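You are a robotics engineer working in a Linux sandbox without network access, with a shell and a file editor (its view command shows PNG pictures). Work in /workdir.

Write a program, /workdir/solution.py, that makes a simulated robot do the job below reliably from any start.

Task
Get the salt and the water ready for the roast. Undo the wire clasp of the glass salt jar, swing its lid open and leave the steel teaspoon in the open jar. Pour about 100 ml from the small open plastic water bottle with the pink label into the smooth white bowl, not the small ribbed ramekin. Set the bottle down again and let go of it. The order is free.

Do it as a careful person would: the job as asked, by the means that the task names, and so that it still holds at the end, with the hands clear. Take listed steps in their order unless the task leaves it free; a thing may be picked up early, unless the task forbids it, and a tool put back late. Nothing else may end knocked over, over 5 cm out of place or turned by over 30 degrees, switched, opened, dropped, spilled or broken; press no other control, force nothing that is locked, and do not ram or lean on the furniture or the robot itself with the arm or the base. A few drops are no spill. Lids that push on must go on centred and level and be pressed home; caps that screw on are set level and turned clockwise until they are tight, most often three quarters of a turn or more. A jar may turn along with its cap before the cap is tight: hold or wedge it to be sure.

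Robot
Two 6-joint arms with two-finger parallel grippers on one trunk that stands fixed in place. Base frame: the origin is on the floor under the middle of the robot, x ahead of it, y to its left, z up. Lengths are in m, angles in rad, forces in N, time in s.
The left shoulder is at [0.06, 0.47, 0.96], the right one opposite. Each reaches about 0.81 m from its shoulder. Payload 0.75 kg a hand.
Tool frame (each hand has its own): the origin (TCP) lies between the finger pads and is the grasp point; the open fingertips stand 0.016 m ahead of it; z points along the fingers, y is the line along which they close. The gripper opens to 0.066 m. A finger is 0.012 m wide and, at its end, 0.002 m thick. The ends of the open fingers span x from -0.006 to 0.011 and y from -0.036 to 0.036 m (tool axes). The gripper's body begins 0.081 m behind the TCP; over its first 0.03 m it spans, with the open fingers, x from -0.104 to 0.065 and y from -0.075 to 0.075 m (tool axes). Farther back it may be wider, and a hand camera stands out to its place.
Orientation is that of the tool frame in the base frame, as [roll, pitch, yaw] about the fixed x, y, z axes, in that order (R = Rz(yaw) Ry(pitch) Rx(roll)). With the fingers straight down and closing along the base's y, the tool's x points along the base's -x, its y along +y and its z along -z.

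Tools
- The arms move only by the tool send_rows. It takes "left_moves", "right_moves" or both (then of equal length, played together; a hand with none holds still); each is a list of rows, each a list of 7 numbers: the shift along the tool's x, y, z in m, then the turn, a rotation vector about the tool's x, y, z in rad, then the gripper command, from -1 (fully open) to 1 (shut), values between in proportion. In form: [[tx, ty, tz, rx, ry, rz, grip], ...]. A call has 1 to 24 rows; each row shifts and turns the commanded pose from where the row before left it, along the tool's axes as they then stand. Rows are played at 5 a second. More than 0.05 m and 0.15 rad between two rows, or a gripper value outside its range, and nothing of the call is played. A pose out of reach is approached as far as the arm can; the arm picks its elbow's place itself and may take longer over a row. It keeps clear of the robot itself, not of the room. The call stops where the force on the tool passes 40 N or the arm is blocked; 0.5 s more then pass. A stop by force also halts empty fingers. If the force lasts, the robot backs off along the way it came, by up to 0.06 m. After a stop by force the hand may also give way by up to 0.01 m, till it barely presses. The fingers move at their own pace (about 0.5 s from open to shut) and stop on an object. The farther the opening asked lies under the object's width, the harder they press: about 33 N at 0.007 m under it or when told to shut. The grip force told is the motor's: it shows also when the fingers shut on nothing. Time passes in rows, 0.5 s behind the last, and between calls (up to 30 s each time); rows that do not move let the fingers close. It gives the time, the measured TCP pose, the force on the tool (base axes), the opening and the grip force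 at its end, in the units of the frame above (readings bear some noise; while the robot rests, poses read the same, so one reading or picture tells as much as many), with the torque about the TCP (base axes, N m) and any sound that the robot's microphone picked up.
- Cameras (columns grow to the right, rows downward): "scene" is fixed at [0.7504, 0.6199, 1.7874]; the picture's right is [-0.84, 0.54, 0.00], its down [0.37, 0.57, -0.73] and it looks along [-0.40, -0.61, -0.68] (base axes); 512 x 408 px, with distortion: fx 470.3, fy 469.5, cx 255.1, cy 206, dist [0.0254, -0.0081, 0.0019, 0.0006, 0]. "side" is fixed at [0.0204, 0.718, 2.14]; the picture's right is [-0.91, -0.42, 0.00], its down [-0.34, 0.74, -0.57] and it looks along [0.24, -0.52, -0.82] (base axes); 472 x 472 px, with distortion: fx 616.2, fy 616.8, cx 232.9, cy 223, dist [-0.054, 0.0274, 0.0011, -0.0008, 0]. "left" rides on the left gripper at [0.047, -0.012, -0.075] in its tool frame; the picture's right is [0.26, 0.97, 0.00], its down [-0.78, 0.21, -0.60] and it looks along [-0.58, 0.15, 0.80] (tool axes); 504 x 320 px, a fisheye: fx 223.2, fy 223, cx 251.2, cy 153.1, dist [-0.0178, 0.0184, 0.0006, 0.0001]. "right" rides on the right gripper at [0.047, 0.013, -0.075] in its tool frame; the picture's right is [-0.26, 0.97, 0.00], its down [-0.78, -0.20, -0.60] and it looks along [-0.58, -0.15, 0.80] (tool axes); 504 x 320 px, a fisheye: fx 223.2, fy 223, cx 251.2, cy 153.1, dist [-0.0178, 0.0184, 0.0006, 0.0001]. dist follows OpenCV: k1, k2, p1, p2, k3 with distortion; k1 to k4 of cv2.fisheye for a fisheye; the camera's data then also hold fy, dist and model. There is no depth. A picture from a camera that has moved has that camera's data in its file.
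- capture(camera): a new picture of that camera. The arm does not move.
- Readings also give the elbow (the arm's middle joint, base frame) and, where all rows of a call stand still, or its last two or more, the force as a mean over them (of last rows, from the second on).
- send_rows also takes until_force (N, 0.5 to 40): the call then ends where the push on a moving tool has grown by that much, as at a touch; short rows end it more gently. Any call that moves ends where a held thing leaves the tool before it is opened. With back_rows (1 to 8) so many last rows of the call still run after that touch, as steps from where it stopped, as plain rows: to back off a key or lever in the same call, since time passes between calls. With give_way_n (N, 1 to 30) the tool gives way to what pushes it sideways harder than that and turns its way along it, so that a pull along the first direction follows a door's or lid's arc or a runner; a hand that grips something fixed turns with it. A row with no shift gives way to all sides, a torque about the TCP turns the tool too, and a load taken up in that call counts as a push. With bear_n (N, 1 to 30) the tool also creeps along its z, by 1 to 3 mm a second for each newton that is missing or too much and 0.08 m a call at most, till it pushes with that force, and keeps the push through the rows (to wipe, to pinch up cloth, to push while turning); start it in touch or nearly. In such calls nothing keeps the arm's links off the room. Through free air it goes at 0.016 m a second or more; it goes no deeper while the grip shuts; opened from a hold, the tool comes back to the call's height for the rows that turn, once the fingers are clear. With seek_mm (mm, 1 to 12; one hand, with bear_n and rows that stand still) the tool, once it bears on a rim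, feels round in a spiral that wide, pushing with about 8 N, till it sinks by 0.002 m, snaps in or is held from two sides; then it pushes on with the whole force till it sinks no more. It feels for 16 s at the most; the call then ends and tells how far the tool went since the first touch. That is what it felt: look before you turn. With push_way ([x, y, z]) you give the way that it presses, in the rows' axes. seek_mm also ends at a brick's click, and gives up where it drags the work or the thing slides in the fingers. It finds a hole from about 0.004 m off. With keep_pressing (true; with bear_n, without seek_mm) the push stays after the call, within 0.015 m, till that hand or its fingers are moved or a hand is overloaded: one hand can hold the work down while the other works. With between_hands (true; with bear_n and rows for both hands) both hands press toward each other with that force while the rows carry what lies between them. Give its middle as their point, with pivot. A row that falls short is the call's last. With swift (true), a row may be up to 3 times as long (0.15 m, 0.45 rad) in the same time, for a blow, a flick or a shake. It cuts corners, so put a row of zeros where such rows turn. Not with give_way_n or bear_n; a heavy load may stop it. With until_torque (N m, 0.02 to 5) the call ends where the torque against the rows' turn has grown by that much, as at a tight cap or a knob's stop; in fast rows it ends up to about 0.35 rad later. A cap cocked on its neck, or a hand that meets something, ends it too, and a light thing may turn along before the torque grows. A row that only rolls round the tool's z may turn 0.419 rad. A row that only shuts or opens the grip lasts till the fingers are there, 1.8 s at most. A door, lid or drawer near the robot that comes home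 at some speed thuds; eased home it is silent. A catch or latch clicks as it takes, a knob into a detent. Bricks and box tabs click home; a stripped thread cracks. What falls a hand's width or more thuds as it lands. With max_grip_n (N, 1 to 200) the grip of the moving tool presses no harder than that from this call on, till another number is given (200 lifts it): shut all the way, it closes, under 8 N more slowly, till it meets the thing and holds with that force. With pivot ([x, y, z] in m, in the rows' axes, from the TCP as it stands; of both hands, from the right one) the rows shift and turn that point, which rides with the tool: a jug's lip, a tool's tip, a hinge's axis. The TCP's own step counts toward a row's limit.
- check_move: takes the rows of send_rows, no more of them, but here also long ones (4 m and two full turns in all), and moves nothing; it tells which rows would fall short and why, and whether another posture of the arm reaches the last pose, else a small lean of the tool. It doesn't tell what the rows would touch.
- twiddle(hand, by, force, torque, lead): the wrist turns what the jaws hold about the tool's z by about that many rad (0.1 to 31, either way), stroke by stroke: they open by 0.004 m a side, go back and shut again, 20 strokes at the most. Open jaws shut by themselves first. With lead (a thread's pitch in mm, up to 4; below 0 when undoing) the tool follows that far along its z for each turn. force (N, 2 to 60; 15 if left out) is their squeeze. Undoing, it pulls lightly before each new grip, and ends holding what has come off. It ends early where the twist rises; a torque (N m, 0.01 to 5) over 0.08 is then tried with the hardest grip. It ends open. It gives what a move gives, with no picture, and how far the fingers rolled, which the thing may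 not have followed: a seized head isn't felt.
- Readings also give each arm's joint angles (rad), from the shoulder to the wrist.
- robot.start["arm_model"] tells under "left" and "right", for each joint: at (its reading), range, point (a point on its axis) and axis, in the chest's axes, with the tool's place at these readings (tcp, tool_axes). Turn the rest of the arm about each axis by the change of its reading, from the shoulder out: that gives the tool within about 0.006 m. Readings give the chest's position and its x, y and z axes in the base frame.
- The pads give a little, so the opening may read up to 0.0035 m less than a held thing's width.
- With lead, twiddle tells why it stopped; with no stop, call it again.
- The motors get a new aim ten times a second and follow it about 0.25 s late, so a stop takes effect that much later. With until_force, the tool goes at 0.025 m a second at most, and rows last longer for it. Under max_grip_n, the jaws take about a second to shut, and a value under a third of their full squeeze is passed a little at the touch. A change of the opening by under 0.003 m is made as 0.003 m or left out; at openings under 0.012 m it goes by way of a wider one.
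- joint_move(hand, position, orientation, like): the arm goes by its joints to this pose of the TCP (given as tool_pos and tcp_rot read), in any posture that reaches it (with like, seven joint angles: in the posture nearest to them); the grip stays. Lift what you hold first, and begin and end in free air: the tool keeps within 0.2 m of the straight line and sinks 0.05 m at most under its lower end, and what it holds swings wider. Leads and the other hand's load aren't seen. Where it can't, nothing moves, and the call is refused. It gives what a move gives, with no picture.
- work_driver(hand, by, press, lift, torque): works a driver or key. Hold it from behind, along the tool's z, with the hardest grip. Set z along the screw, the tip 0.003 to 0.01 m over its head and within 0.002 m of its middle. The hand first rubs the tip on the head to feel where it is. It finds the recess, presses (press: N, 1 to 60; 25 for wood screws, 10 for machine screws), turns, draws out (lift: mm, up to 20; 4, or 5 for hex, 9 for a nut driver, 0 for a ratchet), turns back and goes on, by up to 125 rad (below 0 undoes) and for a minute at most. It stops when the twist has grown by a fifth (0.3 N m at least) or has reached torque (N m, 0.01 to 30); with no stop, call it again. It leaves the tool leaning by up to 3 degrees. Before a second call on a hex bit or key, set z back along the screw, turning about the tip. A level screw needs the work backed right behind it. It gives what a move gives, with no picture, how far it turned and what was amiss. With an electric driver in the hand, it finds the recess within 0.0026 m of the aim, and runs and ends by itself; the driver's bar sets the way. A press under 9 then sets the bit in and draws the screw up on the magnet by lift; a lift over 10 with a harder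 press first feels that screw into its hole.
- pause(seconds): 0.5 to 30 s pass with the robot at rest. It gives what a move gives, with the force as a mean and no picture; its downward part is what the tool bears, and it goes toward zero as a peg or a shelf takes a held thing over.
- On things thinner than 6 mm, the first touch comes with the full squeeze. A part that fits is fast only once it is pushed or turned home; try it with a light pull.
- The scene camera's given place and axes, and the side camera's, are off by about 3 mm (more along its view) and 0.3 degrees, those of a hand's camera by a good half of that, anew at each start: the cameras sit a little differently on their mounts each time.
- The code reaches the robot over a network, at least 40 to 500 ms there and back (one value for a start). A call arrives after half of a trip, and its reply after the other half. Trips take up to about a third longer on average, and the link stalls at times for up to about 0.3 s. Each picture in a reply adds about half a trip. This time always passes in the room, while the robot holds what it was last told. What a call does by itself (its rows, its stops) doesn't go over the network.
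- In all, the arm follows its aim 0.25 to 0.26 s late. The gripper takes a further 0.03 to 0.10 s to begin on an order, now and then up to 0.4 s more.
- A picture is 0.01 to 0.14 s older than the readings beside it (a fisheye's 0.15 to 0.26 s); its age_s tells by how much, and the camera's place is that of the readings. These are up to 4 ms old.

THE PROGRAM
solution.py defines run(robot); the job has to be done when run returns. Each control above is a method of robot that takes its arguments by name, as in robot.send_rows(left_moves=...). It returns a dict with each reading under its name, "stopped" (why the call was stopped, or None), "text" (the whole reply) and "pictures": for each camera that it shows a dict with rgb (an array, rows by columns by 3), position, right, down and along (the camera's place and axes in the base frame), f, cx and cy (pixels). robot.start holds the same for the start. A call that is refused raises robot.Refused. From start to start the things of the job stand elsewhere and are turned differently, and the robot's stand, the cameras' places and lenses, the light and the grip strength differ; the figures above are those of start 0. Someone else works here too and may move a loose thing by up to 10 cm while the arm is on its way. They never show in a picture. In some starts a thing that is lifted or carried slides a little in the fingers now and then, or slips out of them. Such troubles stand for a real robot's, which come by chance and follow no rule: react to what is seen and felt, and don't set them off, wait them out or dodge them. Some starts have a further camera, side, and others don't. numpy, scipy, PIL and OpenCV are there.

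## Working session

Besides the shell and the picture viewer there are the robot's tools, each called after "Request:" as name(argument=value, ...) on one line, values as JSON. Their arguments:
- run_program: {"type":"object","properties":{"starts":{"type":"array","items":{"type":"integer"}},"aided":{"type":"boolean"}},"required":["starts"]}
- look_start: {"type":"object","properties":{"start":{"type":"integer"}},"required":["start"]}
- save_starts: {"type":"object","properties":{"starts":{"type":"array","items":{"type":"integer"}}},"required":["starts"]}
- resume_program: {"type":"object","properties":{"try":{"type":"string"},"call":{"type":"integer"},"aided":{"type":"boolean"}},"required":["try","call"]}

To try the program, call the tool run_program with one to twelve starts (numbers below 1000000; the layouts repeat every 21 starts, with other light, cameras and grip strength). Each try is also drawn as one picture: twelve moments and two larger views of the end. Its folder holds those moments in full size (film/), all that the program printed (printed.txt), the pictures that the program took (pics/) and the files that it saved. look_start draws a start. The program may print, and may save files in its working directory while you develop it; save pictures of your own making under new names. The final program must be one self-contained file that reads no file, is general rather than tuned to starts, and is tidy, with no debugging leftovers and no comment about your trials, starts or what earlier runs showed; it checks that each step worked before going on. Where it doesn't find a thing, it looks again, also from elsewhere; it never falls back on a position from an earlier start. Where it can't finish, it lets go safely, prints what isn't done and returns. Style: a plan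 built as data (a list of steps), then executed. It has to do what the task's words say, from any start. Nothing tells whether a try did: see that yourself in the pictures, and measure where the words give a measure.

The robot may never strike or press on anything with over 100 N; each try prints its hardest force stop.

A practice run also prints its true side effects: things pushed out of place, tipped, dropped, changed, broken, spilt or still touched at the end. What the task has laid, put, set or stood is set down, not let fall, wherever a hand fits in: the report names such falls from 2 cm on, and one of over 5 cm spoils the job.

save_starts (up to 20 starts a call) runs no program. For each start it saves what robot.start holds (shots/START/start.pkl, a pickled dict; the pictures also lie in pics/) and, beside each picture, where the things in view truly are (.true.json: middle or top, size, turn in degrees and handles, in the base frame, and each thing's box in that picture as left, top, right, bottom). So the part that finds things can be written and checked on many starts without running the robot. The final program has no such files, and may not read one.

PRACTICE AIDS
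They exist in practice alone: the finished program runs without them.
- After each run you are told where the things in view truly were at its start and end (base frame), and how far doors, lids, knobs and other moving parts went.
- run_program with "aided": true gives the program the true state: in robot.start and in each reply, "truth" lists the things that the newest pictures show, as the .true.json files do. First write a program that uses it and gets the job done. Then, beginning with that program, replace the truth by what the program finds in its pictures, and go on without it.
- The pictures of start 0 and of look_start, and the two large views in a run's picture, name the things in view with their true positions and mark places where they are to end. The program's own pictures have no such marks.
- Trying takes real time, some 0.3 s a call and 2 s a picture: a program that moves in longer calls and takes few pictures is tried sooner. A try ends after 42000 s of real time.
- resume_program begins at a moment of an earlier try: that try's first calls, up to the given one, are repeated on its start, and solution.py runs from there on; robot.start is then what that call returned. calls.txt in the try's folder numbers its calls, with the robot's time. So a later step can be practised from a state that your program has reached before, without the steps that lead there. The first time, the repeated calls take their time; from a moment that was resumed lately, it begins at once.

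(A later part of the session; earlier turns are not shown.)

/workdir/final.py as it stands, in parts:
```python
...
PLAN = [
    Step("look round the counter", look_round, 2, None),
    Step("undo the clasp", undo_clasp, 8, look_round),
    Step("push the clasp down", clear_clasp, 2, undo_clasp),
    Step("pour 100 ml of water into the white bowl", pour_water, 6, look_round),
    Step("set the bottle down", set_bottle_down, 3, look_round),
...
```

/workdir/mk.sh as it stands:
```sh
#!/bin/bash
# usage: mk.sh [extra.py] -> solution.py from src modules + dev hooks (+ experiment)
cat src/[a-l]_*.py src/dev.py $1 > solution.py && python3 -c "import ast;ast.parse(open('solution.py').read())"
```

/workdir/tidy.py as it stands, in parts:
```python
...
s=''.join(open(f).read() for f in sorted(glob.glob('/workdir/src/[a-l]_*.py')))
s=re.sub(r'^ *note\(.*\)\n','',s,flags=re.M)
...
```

```bash
cd /workdir; python3 tidy.py | tail -2; diff final_038.py final.py | cut -c1-150; cat > solution.py <<'E'
import final

final.PLAN[:] = [step for step in final.PLAN if step.do is not final.pour_water]
run = final.run
E
python3 -c "import solution; print([s.name for s in solution.final.PLAN])"
```

```text
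once: []
2373 lines; longest [121, 121, 122, 122, 122, 122, 122, 122] triple blanks 0
515d514
<     return np.median(np.abs(misses(x)))
1552a1552
>         self.doubted = {}  # where things did not show from the hand that was to work on them
1669a1670,1677
>     def confirm(self, name, clear):
>         """Go on only if a thing shows clearly in its place, or has been found there again since it was in doubt."""
>         spot, doubted = self.places[name][:2], self.doubted.pop(name, np.inf)
>         if not clear and np.linalg.norm(spot - doubted) > 0.012:
>             self.doubted[name] = spot
>             raise Trouble(f"the {name} does not show where it was seen")
>         return clear
> 
2044,2045c2052
<     if score < 0.3:
<         raise Trouble("the jar is no longer where it was seen")
---
>     job.confirm("jar", score > 0.3)
2071,2072c2078
<     if score < 0.13:
<         raise Trouble("the jar is no longer where it was seen")
---
>     job.confirm("jar", score > 0.13)
2183a2190,2197
> def plan_lay(job):
>     """Where the held spoon is best laid down: where it came from, or as near there as the hand has room."""
>     was = job.places["spoon"]
>     spots = [(cost + 3 * np.linalg.norm(spot[:2] - was[:2]) + 0.2 * abs(wrap(spot[3] - was[3])), spot)
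>              for cost, spot in [(0.0, was), *spoon_spots(job)]]
>     return cheapest(spots, lambda spot: judge_pinch(job.room, job.arm.side, spot, job.pinch))
> 
> 
2192c2206
<     if job.arm.read("finger_gap") < ROLLED_GAP and job.retakes < 2:
---
>     if job.arm.read("finger_gap") < ROLLED_GAP and job.retakes < 2 and plan_lay(job).path:
2204,2207c2218,2220
<     if score < 0.25:
<         raise Trouble("the spoon is no longer where it was seen")
<     job.put("spoon", spoon)
<     _, (p, axes), raised = pinch_poses(spoon, *plan.how)
---
>     if job.confirm("spoon", score > 0.18):
>         job.put("spoon", spoon)
>     _, (p, axes), raised = pinch_poses(job.places["spoon"], *plan.how)
2236a2250,2254
> def put_spoon_down(job):
>     if job.load == "spoon":
>         lay_spoon(job, need(plan_lay(job), "lay the spoon down").how)
> 
> 
2242,2243c2260
<     if views and fit_open_jar(views, job.places["jar"], 0.008)[1] < 0.2:
<         raise Trouble("the jar is no longer where it was seen")
---
>     job.confirm("jar", not views or fit_open_jar(views, job.places["jar"], 0.008)[1] > 0.2)
2276,2277c2293
<     if job.load == "spoon":
<         lay_spoon(job, job.places["spoon"])
---
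>     put_spoon_down(job)
2306,2307c2322
<     if job.load == "spoon":
<         lay_spoon(job, job.places["spoon"])
---
>     put_spoon_down(job)
2315c2330
<     Step("push the clasp down", clear_clasp, 2, undo_clasp),
---
>     Step("push the clasp down", clear_clasp, 3, undo_clasp),
['look round the counter', 'undo the clasp', 'push the clasp down', 'set the bottle down', 'swing the lid open', 'leave the teaspoon in the jar', 'take the hands away']
```

Request:
run_program(starts=[401,405,332,412,413,414,415,416,417,418,419,420], aided=true)

```text
start 401: the program crashed; ended at 0 s after 0 calls; force stops 0; side effects: none; picture: runs/039_start401/film.png
truly, at the start (base frame, m): wire clasp middle [0.458, -0.066, 1.029], turned to 0.0 degrees (shut 0.0, open 150.0); salt jar lid middle [0.457, -0.123, 1.03], turned to -0.0 degrees (shut 0.0, open 125.0); teaspoon middle [0.374, -0.083, 0.897], turned 93.0 degrees; salt jar middle [0.457, -0.123, 0.954], turned 178.0 degrees; water bottle middle [0.463, 0.162, 0.971], turned 120.0 degrees; white bowl middle [0.681, -0.125, 0.925], turned 160.0 degrees; rosemary sprig middle [0.371, -0.397, 0.959], turned 14.0 degrees; potato chunk middle [0.33, -0.418, 0.963], turned -29.0 degrees; green pepper strip middle [0.414, -0.368, 0.939], turned 179.0 degrees; potato chunk middle [0.271, -0.449, 0.97], turned -120.0 degrees; rosemary sprig middle [0.372, -0.428, 0.966], turned -92.0 degrees; potato chunk middle [0.366, -0.397, 0.931], turned -54.0 degrees; potato chunk middle [0.404, -0.387, 0.939], turned 109.0 degrees; rosemary sprig middle [0.497, -0.353, 0.966], turned 134.0 degrees; water bottle cap middle [0.45, 0.27, 0.898], turned 180.0 degrees; red pepper strip middle [0.431, -0.396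, 0.945], turned -143.0 degrees
truly, at the end (base frame, m): wire clasp middle [0.458, -0.066, 1.029], turned to 0.0 degrees (shut 0.0, open 150.0); salt jar lid middle [0.457, -0.123, 1.03], turned to -0.0 degrees (shut 0.0, open 125.0); teaspoon middle [0.374, -0.083, 0.897], turned 93.0 degrees; salt jar middle [0.457, -0.123, 0.954], turned 178.0 degrees; water bottle middle [0.463, 0.162, 0.971], turned 120.0 degrees; white bowl middle [0.681, -0.125, 0.925], turned 160.0 degrees; rosemary sprig middle [0.371, -0.397, 0.959], turned 14.0 degrees; potato chunk middle [0.33, -0.418, 0.963], turned -29.0 degrees; green pepper strip middle [0.414, -0.368, 0.939], turned 179.0 degrees; potato chunk middle [0.271, -0.449, 0.97], turned -120.0 degrees; rosemary sprig middle [0.372, -0.428, 0.966], turned -92.0 degrees; potato chunk middle [0.366, -0.397, 0.931], turned -54.0 degrees; potato chunk middle [0.404, -0.387, 0.939], turned 109.0 degrees; rosemary sprig middle [0.497, -0.353, 0.966], turned 134.0 degrees; water bottle cap middle [0.45, 0.27, 0.898], turned 180.0 degrees; red pepper strip middle [0.431, -0.396, 0.945], turned -143.0 degrees
truly, parts that move: wire clasp turns from 0 (shut) to 150 (open) degrees: 0 at the start, 0 to 0 on the way, 0 at the end; salt jar lid turns from 0 (shut) to 125 (open) degrees: -0 at the start, -0 to -0 on the way, -0 at the end
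Traceback (most recent call last):
  File "solution.py", line 1, in <module>
    import final
ModuleNotFoundError: No module named 'final'

start 405: the program crashed; ended at 0 s after 0 calls; force stops 0; side effects: none; picture: runs/039_start405/film.png
truly, at the start (base frame, m): wire clasp middle [0.338, -0.046, 1.029], turned to 0.0 degrees (shut 0.0, open 150.0); salt jar lid middle [0.395, -0.042, 1.03], turned to -0.0 degrees (shut 0.0, open 125.0); teaspoon middle [0.364, 0.091, 0.897], turned 49.0 degrees; salt jar middle [0.395, -0.042, 0.954], turned -86.0 degrees; water bottle middle [0.563, 0.282, 0.971], turned 65.0 degrees; white bowl middle [0.639, 0.023, 0.925], turned 26.0 degrees; white onion slice middle [0.333, -0.453, 0.959], turned -90.0 degrees; rosemary sprig middle [0.368, -0.473, 0.968], turned 165.0 degrees; potato chunk middle [0.313, -0.461, 0.953], turned 150.0 degrees; red pepper strip middle [0.34, -0.48, 0.944], turned -9.0 degrees; tomato wedge middle [0.344, -0.537, 0.95], turned -65.0 degrees; rosemary sprig middle [0.369, -0.368, 0.973], turned -146.0 degrees; green pepper strip middle [0.287, -0.386, 0.951], turned -23.0 degrees; potato chunk middle [0.327, -0.428, 0.939], turned -179.0 degrees; rosemary sprig middle [0.395, -0.498, 0.95], turned 126.0 degrees; tomato wedge middle [0.384, -0.532, 0.949], turned -5.0 degrees
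truly, at the end (base frame, m): wire clasp middle [0.338, -0.046, 1.029], turned to 0.0 degrees (shut 0.0, open 150.0); salt jar lid middle [0.395, -0.042, 1.03], turned to -0.0 degrees (shut 0.0, open 125.0); teaspoon middle [0.364, 0.091, 0.897], turned 49.0 degrees; salt jar middle [0.395, -0.042, 0.954], turned -86.0 degrees; water bottle middle [0.563, 0.282, 0.971], turned 65.0 degrees; white bowl middle [0.639, 0.023, 0.925], turned 26.0 degrees; white onion slice middle [0.333, -0.453, 0.959], turned -90.0 degrees; rosemary sprig middle [0.368, -0.473, 0.968], turned 165.0 degrees; potato chunk middle [0.313, -0.461, 0.953], turned 150.0 degrees; red pepper strip middle [0.34, -0.48, 0.944], turned -9.0 degrees; tomato wedge middle [0.344, -0.537, 0.95], turned -65.0 degrees; rosemary sprig middle [0.369, -0.368, 0.973], turned -146.0 degrees; green pepper strip middle [0.287, -0.386, 0.951], turned -23.0 degrees; potato chunk middle [0.327, -0.428, 0.939], turned -179.0 degrees; rosemary sprig middle [0.395, -0.498, 0.95], turned 126.0 degrees; tomato wedge middle [0.384, -0.532, 0.949], turned -5.0 degrees
truly, parts that move: wire clasp turns from 0 (shut) to 150 (open) degrees: 0 at the start, 0 to 0 on the way, 0 at the end; salt jar lid turns from 0 (shut) to 125 (open) degrees: -0 at the start, -0 to -0 on the way, -0 at the end
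Traceback (most recent call last):
  File "solution.py", line 1, in <module>
    import final
ModuleNotFoundError: No module named 'final'

start 332: the program crashed; ended at 0 s after 0 calls; force stops 0; side effects: none; picture: runs/039_start332/film.png
truly, at the start (base frame, m): wire clasp middle [0.484, 0.074, 1.029], turned to 0.0 degrees (shut 0.0, open 150.0); salt jar lid middle [0.427, 0.07, 1.03], turned to -0.0 degrees (shut 0.0, open 125.0); teaspoon middle [0.343, 0.206, 0.897], turned 148.0 degrees; salt jar middle [0.427, 0.07, 0.954], turned 94.0 degrees; water bottle middle [0.486, 0.315, 0.971], turned -180.0 degrees; white bowl middle [0.6, 0.15, 0.925], turned 106.0 degrees; tomato wedge middle [0.294, -0.387, 0.95], turned -65.0 degrees; tomato wedge middle [0.334, -0.382, 0.949], turned -5.0 degrees; potato chunk middle [0.341, -0.42, 0.937], turned -99.0 degrees; tomato wedge middle [0.314, -0.417, 0.926], turned -69.0 degrees; rosemary sprig middle [0.384, -0.379, 0.953], turned -64.0 degrees; rosemary sprig middle [0.318, -0.323, 0.968], turned 165.0 degrees; rosemary sprig middle [0.345, -0.348, 0.95], turned 126.0 degrees; red onion slice middle [0.335, -0.383, 0.927], turned 84.0 degrees; potato chunk middle [0.289, -0.361, 0.929], turned -5.0 degrees; potato chunk middle [0.377, -0.415, 0.925], turned -124.0 degrees
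truly, at the end (base frame, m): wire clasp middle [0.484, 0.074, 1.029], turned to 0.0 degrees (shut 0.0, open 150.0); salt jar lid middle [0.427, 0.07, 1.03], turned to -0.0 degrees (shut 0.0, open 125.0); teaspoon middle [0.343, 0.206, 0.897], turned 148.0 degrees; salt jar middle [0.427, 0.07, 0.954], turned 94.0 degrees; water bottle middle [0.486, 0.315, 0.971], turned -180.0 degrees; white bowl middle [0.6, 0.15, 0.925], turned 106.0 degrees; tomato wedge middle [0.294, -0.387, 0.95], turned -65.0 degrees; tomato wedge middle [0.334, -0.382, 0.949], turned -5.0 degrees; potato chunk middle [0.341, -0.42, 0.937], turned -99.0 degrees; tomato wedge middle [0.314, -0.417, 0.926], turned -69.0 degrees; rosemary sprig middle [0.384, -0.379, 0.953], turned -64.0 degrees; rosemary sprig middle [0.318, -0.323, 0.968], turned 165.0 degrees; rosemary sprig middle [0.345, -0.348, 0.95], turned 126.0 degrees; red onion slice middle [0.335, -0.383, 0.927], turned 84.0 degrees; potato chunk middle [0.289, -0.361, 0.929], turned -5.0 degrees; potato chunk middle [0.377, -0.415, 0.925], turned -124.0 degrees
truly, parts that move: wire clasp turns from 0 (shut) to 150 (open) degrees: 0 at the start, 0 to 0 on the way, 0 at the end; salt jar lid turns from 0 (shut) to 125 (open) degrees: -0 at the start, -0 to -0 on the way, -0 at the end
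Traceback (most recent call last):
  File "solution.py", line 1, in <module>
    import final
ModuleNotFoundError: No module named 'final'

start 412: the program crashed; ended at 0 s after 0 calls; force stops 0; side effects: none; picture: runs/039_start412/film.png
truly, at the start (base frame, m): wire clasp middle [0.335, -0.138, 1.029], turned to 0.0 degrees (shut 0.0, open 150.0); salt jar lid middle [0.387, -0.161, 1.03], turned to -0.0 degrees (shut 0.0, open 125.0); teaspoon middle [0.489, 0.071, 0.897], turned -46.0 degrees; salt jar middle [0.387, -0.161, 0.954], turned -114.0 degrees; water bottle middle [0.594, 0.116, 0.971], turned -166.0 degrees; white bowl middle [0.687, -0.138, 0.925], turned -80.0 degrees; potato chunk middle [0.271, -0.449, 0.97], turned -120.0 degrees; rosemary sprig middle [0.369, -0.468, 0.973], turned -146.0 degrees; potato chunk middle [0.331, -0.418, 0.963], turned -29.0 degrees; red onion slice middle [0.327, -0.459, 0.952], turned 2.0 degrees; green pepper strip middle [0.287, -0.486, 0.951], turned -23.0 degrees; rosemary sprig middle [0.372, -0.428, 0.966], turned -92.0 degrees; green pepper strip middle [0.344, -0.481, 0.95], turned 172.0 degrees; white onion slice middle [0.333, -0.553, 0.959], turned -90.0 degrees; potato chunk middle [0.291, -0.434, 0.936], turned 79.0 degrees; rosemary sprig middle [0.371, -0.397, 0.959], turned 14.0 degrees
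truly, at the end (base frame, m): wire clasp middle [0.335, -0.138, 1.029], turned to 0.0 degrees (shut 0.0, open 150.0); salt jar lid middle [0.387, -0.161, 1.03], turned to -0.0 degrees (shut 0.0, open 125.0); teaspoon middle [0.489, 0.071, 0.897], turned -46.0 degrees; salt jar middle [0.387, -0.161, 0.954], turned -114.0 degrees; water bottle middle [0.594, 0.116, 0.971], turned -166.0 degrees; white bowl middle [0.687, -0.138, 0.925], turned -80.0 degrees; potato chunk middle [0.271, -0.449, 0.97], turned -120.0 degrees; rosemary sprig middle [0.369, -0.468, 0.973], turned -146.0 degrees; potato chunk middle [0.331, -0.418, 0.963], turned -29.0 degrees; red onion slice middle [0.327, -0.459, 0.952], turned 2.0 degrees; green pepper strip middle [0.287, -0.486, 0.951], turned -23.0 degrees; rosemary sprig middle [0.372, -0.428, 0.966], turned -92.0 degrees; green pepper strip middle [0.344, -0.481, 0.95], turned 172.0 degrees; white onion slice middle [0.333, -0.553, 0.959], turned -90.0 degrees; potato chunk middle [0.291, -0.434, 0.936], turned 79.0 degrees; rosemary sprig middle [0.371, -0.397, 0.959], turned 14.0 degrees
truly, parts that move: wire clasp turns from 0 (shut) to 150 (open) degrees: 0 at the start, 0 to 0 on the way, 0 at the end; salt jar lid turns from 0 (shut) to 125 (open) degrees: -0 at the start, -0 to -0 on the way, -0 at the end
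Traceback (most recent call last):
  File "solution.py", line 1, in <module>
    import final
ModuleNotFoundError: No module named 'final'

start 413: the program crashed; ended at 0 s after 0 calls; force stops 0; side effects: none; picture: runs/039_start413/film.png
truly, at the start (base frame, m): wire clasp middle [0.307, -0.011, 1.029], turned to 0.0 degrees (shut 0.0, open 150.0); salt jar lid middle [0.364, -0.006, 1.03], turned to -0.0 degrees (shut 0.0, open 125.0); teaspoon middle [0.398, 0.177, 0.897], turned -92.0 degrees; salt jar middle [0.364, -0.006, 0.954], turned -85.0 degrees; water bottle middle [0.48, 0.31, 0.971], turned 119.0 degrees; white bowl middle [0.592, 0.062, 0.925], turned 12.0 degrees; rosemary sprig middle [0.318, -0.423, 0.968], turned 165.0 degrees; tomato wedge middle [0.294, -0.487, 0.95], turned -65.0 degrees; tomato wedge middle [0.334, -0.482, 0.949], turned -5.0 degrees; white onion slice middle [0.283, -0.403, 0.959], turned -90.0 degrees; rosemary sprig middle [0.345, -0.448, 0.95], turned 126.0 degrees; red pepper strip middle [0.29, -0.43, 0.944], turned -9.0 degrees; potato chunk middle [0.263, -0.411, 0.953], turned 150.0 degrees; rosemary sprig middle [0.384, -0.479, 0.953], turned -64.0 degrees; potato chunk middle [0.289, -0.461, 0.929], turned -5.0 degrees; potato chunk middle [0.341, -0.52, 0.937], turned -99.0 degrees
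truly, at the end (base frame, m): wire clasp middle [0.307, -0.011, 1.029], turned to 0.0 degrees (shut 0.0, open 150.0); salt jar lid middle [0.364, -0.006, 1.03], turned to -0.0 degrees (shut 0.0, open 125.0); teaspoon middle [0.398, 0.177, 0.897], turned -92.0 degrees; salt jar middle [0.364, -0.006, 0.954], turned -85.0 degrees; water bottle middle [0.48, 0.31, 0.971], turned 119.0 degrees; white bowl middle [0.592, 0.062, 0.925], turned 12.0 degrees; rosemary sprig middle [0.318, -0.423, 0.968], turned 165.0 degrees; tomato wedge middle [0.294, -0.487, 0.95], turned -65.0 degrees; tomato wedge middle [0.334, -0.482, 0.949], turned -5.0 degrees; white onion slice middle [0.283, -0.403, 0.959], turned -90.0 degrees; rosemary sprig middle [0.345, -0.448, 0.95], turned 126.0 degrees; red pepper strip middle [0.29, -0.43, 0.944], turned -9.0 degrees; potato chunk middle [0.263, -0.411, 0.953], turned 150.0 degrees; rosemary sprig middle [0.384, -0.479, 0.953], turned -64.0 degrees; potato chunk middle [0.289, -0.461, 0.929], turned -5.0 degrees; potato chunk middle [0.341, -0.52, 0.937], turned -99.0 degrees
truly, parts that move: wire clasp turns from 0 (shut) to 150 (open) degrees: 0 at the start, 0 to 0 on the way, 0 at the end; salt jar lid turns from 0 (shut) to 125 (open) degrees: -0 at the start, -0 to -0 on the way, -0 at the end
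Traceback (most recent call last):
  File "solution.py", line 1, in <module>
    import final
ModuleNotFoundError: No module named 'final'

start 414: the program crashed; ended at 0 s after 0 calls; force stops 0; side effects: none; picture: runs/039_start414/film.png
truly, at the start (base frame, m): wire clasp middle [0.41, 0.116, 1.029], turned to 0.0 degrees (shut 0.0, open 150.0); salt jar lid middle [0.353, 0.118, 1.03], turned to -0.0 degrees (shut 0.0, open 125.0); teaspoon middle [0.488, 0.26, 0.897], turned 65.0 degrees; salt jar middle [0.353, 0.118, 0.954], turned 88.0 degrees; water bottle middle [0.382, 0.274, 0.971], turned 71.0 degrees; white bowl middle [0.69, 0.175, 0.925], turned -156.0 degrees; tomato wedge middle [0.294, -0.387, 0.95], turned -65.0 degrees; tomato wedge middle [0.334, -0.382, 0.949], turned -5.0 degrees; potato chunk middle [0.341, -0.42, 0.937], turned -99.0 degrees; tomato wedge middle [0.314, -0.417, 0.926], turned -69.0 degrees; rosemary sprig middle [0.384, -0.379, 0.953], turned -64.0 degrees; rosemary sprig middle [0.318, -0.323, 0.968], turned 165.0 degrees; rosemary sprig middle [0.345, -0.348, 0.95], turned 126.0 degrees; red onion slice middle [0.335, -0.383, 0.927], turned 84.0 degrees; potato chunk middle [0.289, -0.361, 0.929], turned -5.0 degrees; potato chunk middle [0.377, -0.415, 0.925], turned -124.0 degrees
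truly, at the end (base frame, m): wire clasp middle [0.41, 0.116, 1.029], turned to 0.0 degrees (shut 0.0, open 150.0); salt jar lid middle [0.353, 0.118, 1.03], turned to -0.0 degrees (shut 0.0, open 125.0); teaspoon middle [0.488, 0.26, 0.897], turned 65.0 degrees; salt jar middle [0.353, 0.118, 0.954], turned 88.0 degrees; water bottle middle [0.382, 0.274, 0.971], turned 71.0 degrees; white bowl middle [0.69, 0.175, 0.925], turned -156.0 degrees; tomato wedge middle [0.294, -0.387, 0.95], turned -65.0 degrees; tomato wedge middle [0.334, -0.382, 0.949], turned -5.0 degrees; potato chunk middle [0.341, -0.42, 0.937], turned -99.0 degrees; tomato wedge middle [0.314, -0.417, 0.926], turned -69.0 degrees; rosemary sprig middle [0.384, -0.379, 0.953], turned -64.0 degrees; rosemary sprig middle [0.318, -0.323, 0.968], turned 165.0 degrees; rosemary sprig middle [0.345, -0.348, 0.95], turned 126.0 degrees; red onion slice middle [0.335, -0.383, 0.927], turned 84.0 degrees; potato chunk middle [0.289, -0.361, 0.929], turned -5.0 degrees; potato chunk middle [0.377, -0.415, 0.925], turned -124.0 degrees
truly, parts that move: wire clasp turns from 0 (shut) to 150 (open) degrees: 0 at the start, 0 to 0 on the way, 0 at the end; salt jar lid turns from 0 (shut) to 125 (open) degrees: -0 at the start, -0 to -0 on the way, -0 at the end
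Traceback (most recent call last):
  File "solution.py", line 1, in <module>
    import final
ModuleNotFoundError: No module named 'final'

start 415: the program crashed; ended at 0 s after 0 calls; force stops 0; side effects: none; picture: runs/039_start415/film.png
truly, at the start (base frame, m): wire clasp middle [0.405, -0.185, 1.029], turned to 0.0 degrees (shut 0.0, open 150.0); salt jar lid middle [0.45, -0.22, 1.03], turned to -0.0 degrees (shut 0.0, open 125.0); teaspoon middle [0.438, 0.031, 0.897], turned 175.0 degrees; salt jar middle [0.45, -0.22, 0.954], turned -128.0 degrees; water bottle middle [0.569, 0.055, 0.971], turned 111.0 degrees; white bowl middle [0.623, -0.176, 0.925], turned 94.0 degrees; potato chunk middle [0.33, -0.468, 0.963], turned -29.0 degrees; rosemary sprig middle [0.371, -0.447, 0.959], turned 14.0 degrees; potato chunk middle [0.271, -0.499, 0.97], turned -120.0 degrees; rosemary sprig middle [0.372, -0.478, 0.966], turned -92.0 degrees; green pepper strip middle [0.414, -0.418, 0.939], turned 179.0 degrees; potato chunk middle [0.366, -0.447, 0.931], turned -54.0 degrees; potato chunk middle [0.404, -0.437, 0.939], turned 109.0 degrees; potato chunk middle [0.291, -0.484, 0.936], turned 79.0 degrees; rosemary sprig middle [0.497, -0.403, 0.966], turned 134.0 degrees; red pepper strip middle [0.431, -0.446, 0.945], turned -143.0 degrees
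truly, at the end (base frame, m): wire clasp middle [0.405, -0.185, 1.029], turned to 0.0 degrees (shut 0.0, open 150.0); salt jar lid middle [0.45, -0.22, 1.03], turned to -0.0 degrees (shut 0.0, open 125.0); teaspoon middle [0.438, 0.031, 0.897], turned 175.0 degrees; salt jar middle [0.45, -0.22, 0.954], turned -128.0 degrees; water bottle middle [0.569, 0.055, 0.971], turned 111.0 degrees; white bowl middle [0.623, -0.176, 0.925], turned 94.0 degrees; potato chunk middle [0.33, -0.468, 0.963], turned -29.0 degrees; rosemary sprig middle [0.371, -0.447, 0.959], turned 14.0 degrees; potato chunk middle [0.271, -0.499, 0.97], turned -120.0 degrees; rosemary sprig middle [0.372, -0.478, 0.966], turned -92.0 degrees; green pepper strip middle [0.414, -0.418, 0.939], turned 179.0 degrees; potato chunk middle [0.366, -0.447, 0.931], turned -54.0 degrees; potato chunk middle [0.404, -0.437, 0.939], turned 109.0 degrees; potato chunk middle [0.291, -0.484, 0.936], turned 79.0 degrees; rosemary sprig middle [0.497, -0.403, 0.966], turned 134.0 degrees; red pepper strip middle [0.431, -0.446, 0.945], turned -143.0 degrees
truly, parts that move: wire clasp turns from 0 (shut) to 150 (open) degrees: 0 at the start, 0 to 0 on the way, 0 at the end; salt jar lid turns from 0 (shut) to 125 (open) degrees: -0 at the start, -0 to -0 on the way, -0 at the end
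Traceback (most recent call last):
  File "solution.py", line 1, in <module>
    import final
ModuleNotFoundError: No module named 'final'

start 416: the program crashed; ended at 0 s after 0 calls; force stops 0; side effects: none; picture: runs/039_start416/film.png
truly, at the start (base frame, m): wire clasp middle [0.484, 0.074, 1.029], turned to 0.0 degrees (shut 0.0, open 150.0); salt jar lid middle [0.427, 0.07, 1.03], turned to -0.0 degrees (shut 0.0, open 125.0); teaspoon middle [0.343, 0.206, 0.897], turned 148.0 degrees; salt jar middle [0.427, 0.07, 0.954], turned 94.0 degrees; water bottle middle [0.486, 0.315, 0.971], turned 180.0 degrees; white bowl middle [0.6, 0.15, 0.925], turned 106.0 degrees; tomato wedge middle [0.294, -0.387, 0.95], turned -65.0 degrees; tomato wedge middle [0.334, -0.382, 0.949], turned -5.0 degrees; potato chunk middle [0.341, -0.42, 0.937], turned -99.0 degrees; tomato wedge middle [0.314, -0.417, 0.926], turned -69.0 degrees; rosemary sprig middle [0.384, -0.379, 0.953], turned -64.0 degrees; rosemary sprig middle [0.318, -0.323, 0.968], turned 165.0 degrees; rosemary sprig middle [0.345, -0.348, 0.95], turned 126.0 degrees; red onion slice middle [0.335, -0.383, 0.927], turned 84.0 degrees; potato chunk middle [0.289, -0.361, 0.929], turned -5.0 degrees; potato chunk middle [0.377, -0.415, 0.925], turned -124.0 degrees
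truly, at the end (base frame, m): wire clasp middle [0.484, 0.074, 1.029], turned to 0.0 degrees (shut 0.0, open 150.0); salt jar lid middle [0.427, 0.07, 1.03], turned to -0.0 degrees (shut 0.0, open 125.0); teaspoon middle [0.343, 0.206, 0.897], turned 148.0 degrees; salt jar middle [0.427, 0.07, 0.954], turned 94.0 degrees; water bottle middle [0.486, 0.315, 0.971], turned 180.0 degrees; white bowl middle [0.6, 0.15, 0.925], turned 106.0 degrees; tomato wedge middle [0.294, -0.387, 0.95], turned -65.0 degrees; tomato wedge middle [0.334, -0.382, 0.949], turned -5.0 degrees; potato chunk middle [0.341, -0.42, 0.937], turned -99.0 degrees; tomato wedge middle [0.314, -0.417, 0.926], turned -69.0 degrees; rosemary sprig middle [0.384, -0.379, 0.953], turned -64.0 degrees; rosemary sprig middle [0.318, -0.323, 0.968], turned 165.0 degrees; rosemary sprig middle [0.345, -0.348, 0.95], turned 126.0 degrees; red onion slice middle [0.335, -0.383, 0.927], turned 84.0 degrees; potato chunk middle [0.289, -0.361, 0.929], turned -5.0 degrees; potato chunk middle [0.377, -0.415, 0.925], turned -124.0 degrees
truly, parts that move: wire clasp turns from 0 (shut) to 150 (open) degrees: 0 at the start, 0 to 0 on the way, 0 at the end; salt jar lid turns from 0 (shut) to 125 (open) degrees: -0 at the start, -0 to -0 on the way, -0 at the end
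Traceback (most recent call last):
  File "solution.py", line 1, in <module>
    import final
ModuleNotFoundError: No module named 'final'

start 417: the program crashed; ended at 0 s after 0 calls; force stops 0; side effects: none; picture: runs/039_start417/film.png
truly, at the start (base frame, m): wire clasp middle [0.441, -0.116, 1.029], turned to 0.0 degrees (shut 0.0, open 150.0); salt jar lid middle [0.384, -0.119, 1.03], turned to -0.0 degrees (shut 0.0, open 125.0); teaspoon middle [0.405, 0.003, 0.897], turned -31.0 degrees; salt jar middle [0.384, -0.119, 0.954], turned 93.0 degrees; water bottle middle [0.586, 0.169, 0.971], turned 152.0 degrees; white bowl middle [0.671, -0.158, 0.925], turned 90.0 degrees; potato chunk middle [0.33, -0.418, 0.963], turned -29.0 degrees; rosemary sprig middle [0.371, -0.397, 0.959], turned 14.0 degrees; potato chunk middle [0.271, -0.449, 0.97], turned -120.0 degrees; green pepper strip middle [0.414, -0.368, 0.939], turned 179.0 degrees; rosemary sprig middle [0.372, -0.428, 0.966], turned -92.0 degrees; potato chunk middle [0.366, -0.397, 0.931], turned -54.0 degrees; potato chunk middle [0.404, -0.387, 0.939], turned 109.0 degrees; water bottle cap middle [0.45, 0.27, 0.898], turned 180.0 degrees; potato chunk middle [0.291, -0.434, 0.936], turned 79.0 degrees; rosemary sprig middle [0.497, -0.353, 0.966], turned 134.0 degrees
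truly, at the end (base frame, m): wire clasp middle [0.441, -0.116, 1.029], turned to 0.0 degrees (shut 0.0, open 150.0); salt jar lid middle [0.384, -0.119, 1.03], turned to -0.0 degrees (shut 0.0, open 125.0); teaspoon middle [0.405, 0.003, 0.897], turned -31.0 degrees; salt jar middle [0.384, -0.119, 0.954], turned 93.0 degrees; water bottle middle [0.586, 0.169, 0.971], turned 152.0 degrees; white bowl middle [0.671, -0.158, 0.925], turned 90.0 degrees; potato chunk middle [0.33, -0.418, 0.963], turned -29.0 degrees; rosemary sprig middle [0.371, -0.397, 0.959], turned 14.0 degrees; potato chunk middle [0.271, -0.449, 0.97], turned -120.0 degrees; green pepper strip middle [0.414, -0.368, 0.939], turned 179.0 degrees; rosemary sprig middle [0.372, -0.428, 0.966], turned -92.0 degrees; potato chunk middle [0.366, -0.397, 0.931], turned -54.0 degrees; potato chunk middle [0.404, -0.387, 0.939], turned 109.0 degrees; water bottle cap middle [0.45, 0.27, 0.898], turned 180.0 degrees; potato chunk middle [0.291, -0.434, 0.936], turned 79.0 degrees; rosemary sprig middle [0.497, -0.353, 0.966], turned 134.0 degrees
truly, parts that move: wire clasp turns from 0 (shut) to 150 (open) degrees: 0 at the start, 0 to 0 on the way, 0 at the end; salt jar lid turns from 0 (shut) to 125 (open) degrees: -0 at the start, -0 to -0 on the way, -0 at the end
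Traceback (most recent call last):
  File "solution.py", line 1, in <module>
    import final
ModuleNotFoundError: No module named 'final'

start 418: the program crashed; ended at 0 s after 0 calls; force stops 0; side effects: none; picture: runs/039_start418/film.png
truly, at the start (base frame, m): wire clasp middle [0.663, -0.097, 1.029], turned to 0.0 degrees (shut 0.0, open 150.0); salt jar lid middle [0.606, -0.093, 1.03], turned to -0.0 degrees (shut 0.0, open 125.0); teaspoon middle [0.406, -0.009, 0.897], turned 94.0 degrees; salt jar middle [0.606, -0.093, 0.954], turned 86.0 degrees; water bottle middle [0.507, 0.272, 0.971], turned -89.0 degrees; white bowl middle [0.629, 0.056, 0.925], turned 175.0 degrees; white onion slice middle [0.333, -0.453, 0.959], turned -90.0 degrees; rosemary sprig middle [0.368, -0.473, 0.968], turned 165.0 degrees; potato chunk middle [0.313, -0.461, 0.953], turned 150.0 degrees; red pepper strip middle [0.34, -0.48, 0.944], turned -9.0 degrees; tomato wedge middle [0.344, -0.537, 0.95], turned -65.0 degrees; rosemary sprig middle [0.369, -0.368, 0.973], turned -146.0 degrees; green pepper strip middle [0.287, -0.386, 0.951], turned -23.0 degrees; potato chunk middle [0.327, -0.428, 0.939], turned -179.0 degrees; rosemary sprig middle [0.395, -0.498, 0.95], turned 126.0 degrees; tomato wedge middle [0.384, -0.532, 0.949], turned -5.0 degrees
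truly, at the end (base frame, m): wire clasp middle [0.663, -0.097, 1.029], turned to 0.0 degrees (shut 0.0, open 150.0); salt jar lid middle [0.606, -0.093, 1.03], turned to -0.0 degrees (shut 0.0, open 125.0); teaspoon middle [0.406, -0.009, 0.897], turned 94.0 degrees; salt jar middle [0.606, -0.093, 0.954], turned 86.0 degrees; water bottle middle [0.507, 0.272, 0.971], turned -89.0 degrees; white bowl middle [0.629, 0.056, 0.925], turned 175.0 degrees; white onion slice middle [0.333, -0.453, 0.959], turned -90.0 degrees; rosemary sprig middle [0.368, -0.473, 0.968], turned 165.0 degrees; potato chunk middle [0.313, -0.461, 0.953], turned 150.0 degrees; red pepper strip middle [0.34, -0.48, 0.944], turned -9.0 degrees; tomato wedge middle [0.344, -0.537, 0.95], turned -65.0 degrees; rosemary sprig middle [0.369, -0.368, 0.973], turned -146.0 degrees; green pepper strip middle [0.287, -0.386, 0.951], turned -23.0 degrees; potato chunk middle [0.327, -0.428, 0.939], turned -179.0 degrees; rosemary sprig middle [0.395, -0.498, 0.95], turned 126.0 degrees; tomato wedge middle [0.384, -0.532, 0.949], turned -5.0 degrees
truly, parts that move: wire clasp turns from 0 (shut) to 150 (open) degrees: 0 at the start, 0 to 0 on the way, 0 at the end; salt jar lid turns from 0 (shut) to 125 (open) degrees: -0 at the start, -0 to -0 on the way, -0 at the end
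Traceback (most recent call last):
  File "solution.py", line 1, in <module>
    import final
ModuleNotFoundError: No module named 'final'

start 419: the program crashed; ended at 0 s after 0 calls; force stops 0; side effects: none; picture: runs/039_start419/film.png
truly, at the start (base frame, m): wire clasp middle [0.309, -0.083, 1.029], turned to 0.0 degrees (shut 0.0, open 150.0); salt jar lid middle [0.331, -0.03, 1.03], turned to -0.0 degrees (shut 0.0, open 125.0); teaspoon middle [0.424, 0.15, 0.897], turned -15.0 degrees; salt jar middle [0.331, -0.03, 0.954], turned -22.0 degrees; water bottle middle [0.349, 0.297, 0.971], turned -175.0 degrees; white bowl middle [0.647, 0.04, 0.925], turned -92.0 degrees; rosemary sprig middle [0.318, -0.423, 0.968], turned 165.0 degrees; tomato wedge middle [0.294, -0.487, 0.95], turned -65.0 degrees; tomato wedge middle [0.334, -0.482, 0.949], turned -5.0 degrees; white onion slice middle [0.283, -0.403, 0.959], turned -90.0 degrees; rosemary sprig middle [0.345, -0.448, 0.95], turned 126.0 degrees; red pepper strip middle [0.29, -0.43, 0.944], turned -9.0 degrees; potato chunk middle [0.263, -0.411, 0.953], turned 150.0 degrees; rosemary sprig middle [0.384, -0.479, 0.953], turned -64.0 degrees; potato chunk middle [0.289, -0.461, 0.929], turned -5.0 degrees; potato chunk middle [0.341, -0.52, 0.937], turned -99.0 degrees
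truly, at the end (base frame, m): wire clasp middle [0.309, -0.083, 1.029], turned to 0.0 degrees (shut 0.0, open 150.0); salt jar lid middle [0.331, -0.03, 1.03], turned to -0.0 degrees (shut 0.0, open 125.0); teaspoon middle [0.424, 0.15, 0.897], turned -15.0 degrees; salt jar middle [0.331, -0.03, 0.954], turned -22.0 degrees; water bottle middle [0.349, 0.297, 0.971], turned -175.0 degrees; white bowl middle [0.647, 0.04, 0.925], turned -92.0 degrees; rosemary sprig middle [0.318, -0.423, 0.968], turned 165.0 degrees; tomato wedge middle [0.294, -0.487, 0.95], turned -65.0 degrees; tomato wedge middle [0.334, -0.482, 0.949], turned -5.0 degrees; white onion slice middle [0.283, -0.403, 0.959], turned -90.0 degrees; rosemary sprig middle [0.345, -0.448, 0.95], turned 126.0 degrees; red pepper strip middle [0.29, -0.43, 0.944], turned -9.0 degrees; potato chunk middle [0.263, -0.411, 0.953], turned 150.0 degrees; rosemary sprig middle [0.384, -0.479, 0.953], turned -64.0 degrees; potato chunk middle [0.289, -0.461, 0.929], turned -5.0 degrees; potato chunk middle [0.341, -0.52, 0.937], turned -99.0 degrees
truly, parts that move: wire clasp turns from 0 (shut) to 150 (open) degrees: 0 at the start, 0 to 0 on the way, 0 at the end; salt jar lid turns from 0 (shut) to 125 (open) degrees: -0 at the start, -0 to -0 on the way, -0 at the end
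Traceback (most recent call last):
  File "solution.py", line 1, in <module>
    import final
ModuleNotFoundError: No module named 'final'

start 420: the program crashed; ended at 0 s after 0 calls; force stops 0; side effects: none; picture: runs/039_start420/film.png
truly, at the start (base frame, m): wire clasp middle [0.324, -0.158, 1.029], turned to 0.0 degrees (shut 0.0, open 150.0); salt jar lid middle [0.381, -0.154, 1.03], turned to -0.0 degrees (shut 0.0, open 125.0); teaspoon middle [0.372, 0.078, 0.897], turned 45.0 degrees; salt jar middle [0.381, -0.154, 0.954], turned -86.0 degrees; water bottle middle [0.371, 0.182, 0.971], turned 89.0 degrees; white bowl middle [0.687, -0.089, 0.925], turned -69.0 degrees; potato chunk middle [0.271, -0.449, 0.97], turned -120.0 degrees; rosemary sprig middle [0.369, -0.468, 0.973], turned -146.0 degrees; potato chunk middle [0.331, -0.418, 0.963], turned -29.0 degrees; red onion slice middle [0.327, -0.459, 0.952], turned 2.0 degrees; green pepper strip middle [0.287, -0.486, 0.951], turned -23.0 degrees; rosemary sprig middle [0.372, -0.428, 0.966], turned -92.0 degrees; green pepper strip middle [0.344, -0.481, 0.95], turned 172.0 degrees; white onion slice middle [0.333, -0.553, 0.959], turned -90.0 degrees; potato chunk middle [0.291, -0.434, 0.936], turned 79.0 degrees; rosemary sprig middle [0.371, -0.397, 0.959], turned 14.0 degrees
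truly, at the end (base frame, m): wire clasp middle [0.324, -0.158, 1.029], turned to 0.0 degrees (shut 0.0, open 150.0); salt jar lid middle [0.381, -0.154, 1.03], turned to -0.0 degrees (shut 0.0, open 125.0); teaspoon middle [0.372, 0.078, 0.897], turned 45.0 degrees; salt jar middle [0.381, -0.154, 0.954], turned -86.0 degrees; water bottle middle [0.371, 0.182, 0.971], turned 89.0 degrees; white bowl middle [0.687, -0.089, 0.925], turned -69.0 degrees; potato chunk middle [0.271, -0.449, 0.97], turned -120.0 degrees; rosemary sprig middle [0.369, -0.468, 0.973], turned -146.0 degrees; potato chunk middle [0.331, -0.418, 0.963], turned -29.0 degrees; red onion slice middle [0.327, -0.459, 0.952], turned 2.0 degrees; green pepper strip middle [0.287, -0.486, 0.951], turned -23.0 degrees; rosemary sprig middle [0.372, -0.428, 0.966], turned -92.0 degrees; green pepper strip middle [0.344, -0.481, 0.95], turned 172.0 degrees; white onion slice middle [0.333, -0.553, 0.959], turned -90.0 degrees; potato chunk middle [0.291, -0.434, 0.936], turned 79.0 degrees; rosemary sprig middle [0.371, -0.397, 0.959], turned 14.0 degrees
truly, parts that move: wire clasp turns from 0 (shut) to 150 (open) degrees: 0 at the start, 0 to 0 on the way, 0 at the end; salt jar lid turns from 0 (shut) to 125 (open) degrees: -0 at the start, -0 to -0 on the way, -0 at the end
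Traceback (most recent call last):
  File "solution.py", line 1, in <module>
    import final
ModuleNotFoundError: No module named 'final'
```

```bash
cd /workdir; cat > x6.py <<'E'


_whole_run = run


def run(robot):
    if "truth" in robot.start:
        PLAN[:] = [s for s in PLAN if s.do is not pour_water]
    _whole_run(robot)
E
grep -n "truth" src/dev.py | head -5; grep -n "def run" -B2 -A14 src/dev.py | cut -c1-140; ./mk.sh x6.py; python3 -c "
import runpy; g=runpy.run_path('solution.py'); print(g['run'], len(g['PLAN']))"
```

```text
19:        for t in rep.get('truth') or []:
24:                    if not(n=='bottle' and now[2]>.98): note('   truth',n,now)
42:    _vi(self,*a,**k); self.tag=' '.join(x.name for x in traceback.extract_stack()[-7:-1]); self.truth=dict(TR); self.call=CALLS[0]; LOG.append(self)
43-View.__init__=_init
44-_run=run
45:def run(robot):
46-    t0=time.process_time()
47-    try: _run(Spy(robot))
48-    except Exception: NOTES.append(traceback.format_exc()); print(traceback.format_exc()[-600:])
49-    note('cpu',time.process_time()-t0)
50-    open('notes.txt','w').write('\n'.join(NOTES)+'\n')
51-    pickle.dump(FORCES,open('forces.pkl','wb'))
52-    def small(k,x):
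53-        if k=='rgb': return cv2.imencode('.png',np.ascontiguousarray(x).astype(np.uint8))[1].tobytes()
54-        if k=='free': return cv2.imencode('.png',(x*255).astype(np.uint8))[1].tobytes()
55-        return tuple(x) if isinstance(x,tuple) else x
56-    D=[{k:small(k,x) for k,x in v.__dict__.items() if k not in('shade','colours','pink','wires')} for v in LOG]
57-    for i in range(0,len(D),80): pickle.dump(D[i:i+80],open('views%d.pkl'%(i//80),'wb'))
58-
59-LAG=[]
--
68-Arm._stopped=_stopped
69-_run2=run
70:def run(robot):
71-    _run2(robot); pickle.dump(LAG,open('lag.pkl','wb'))
<function run at 0x7f28b977da80> 8
```

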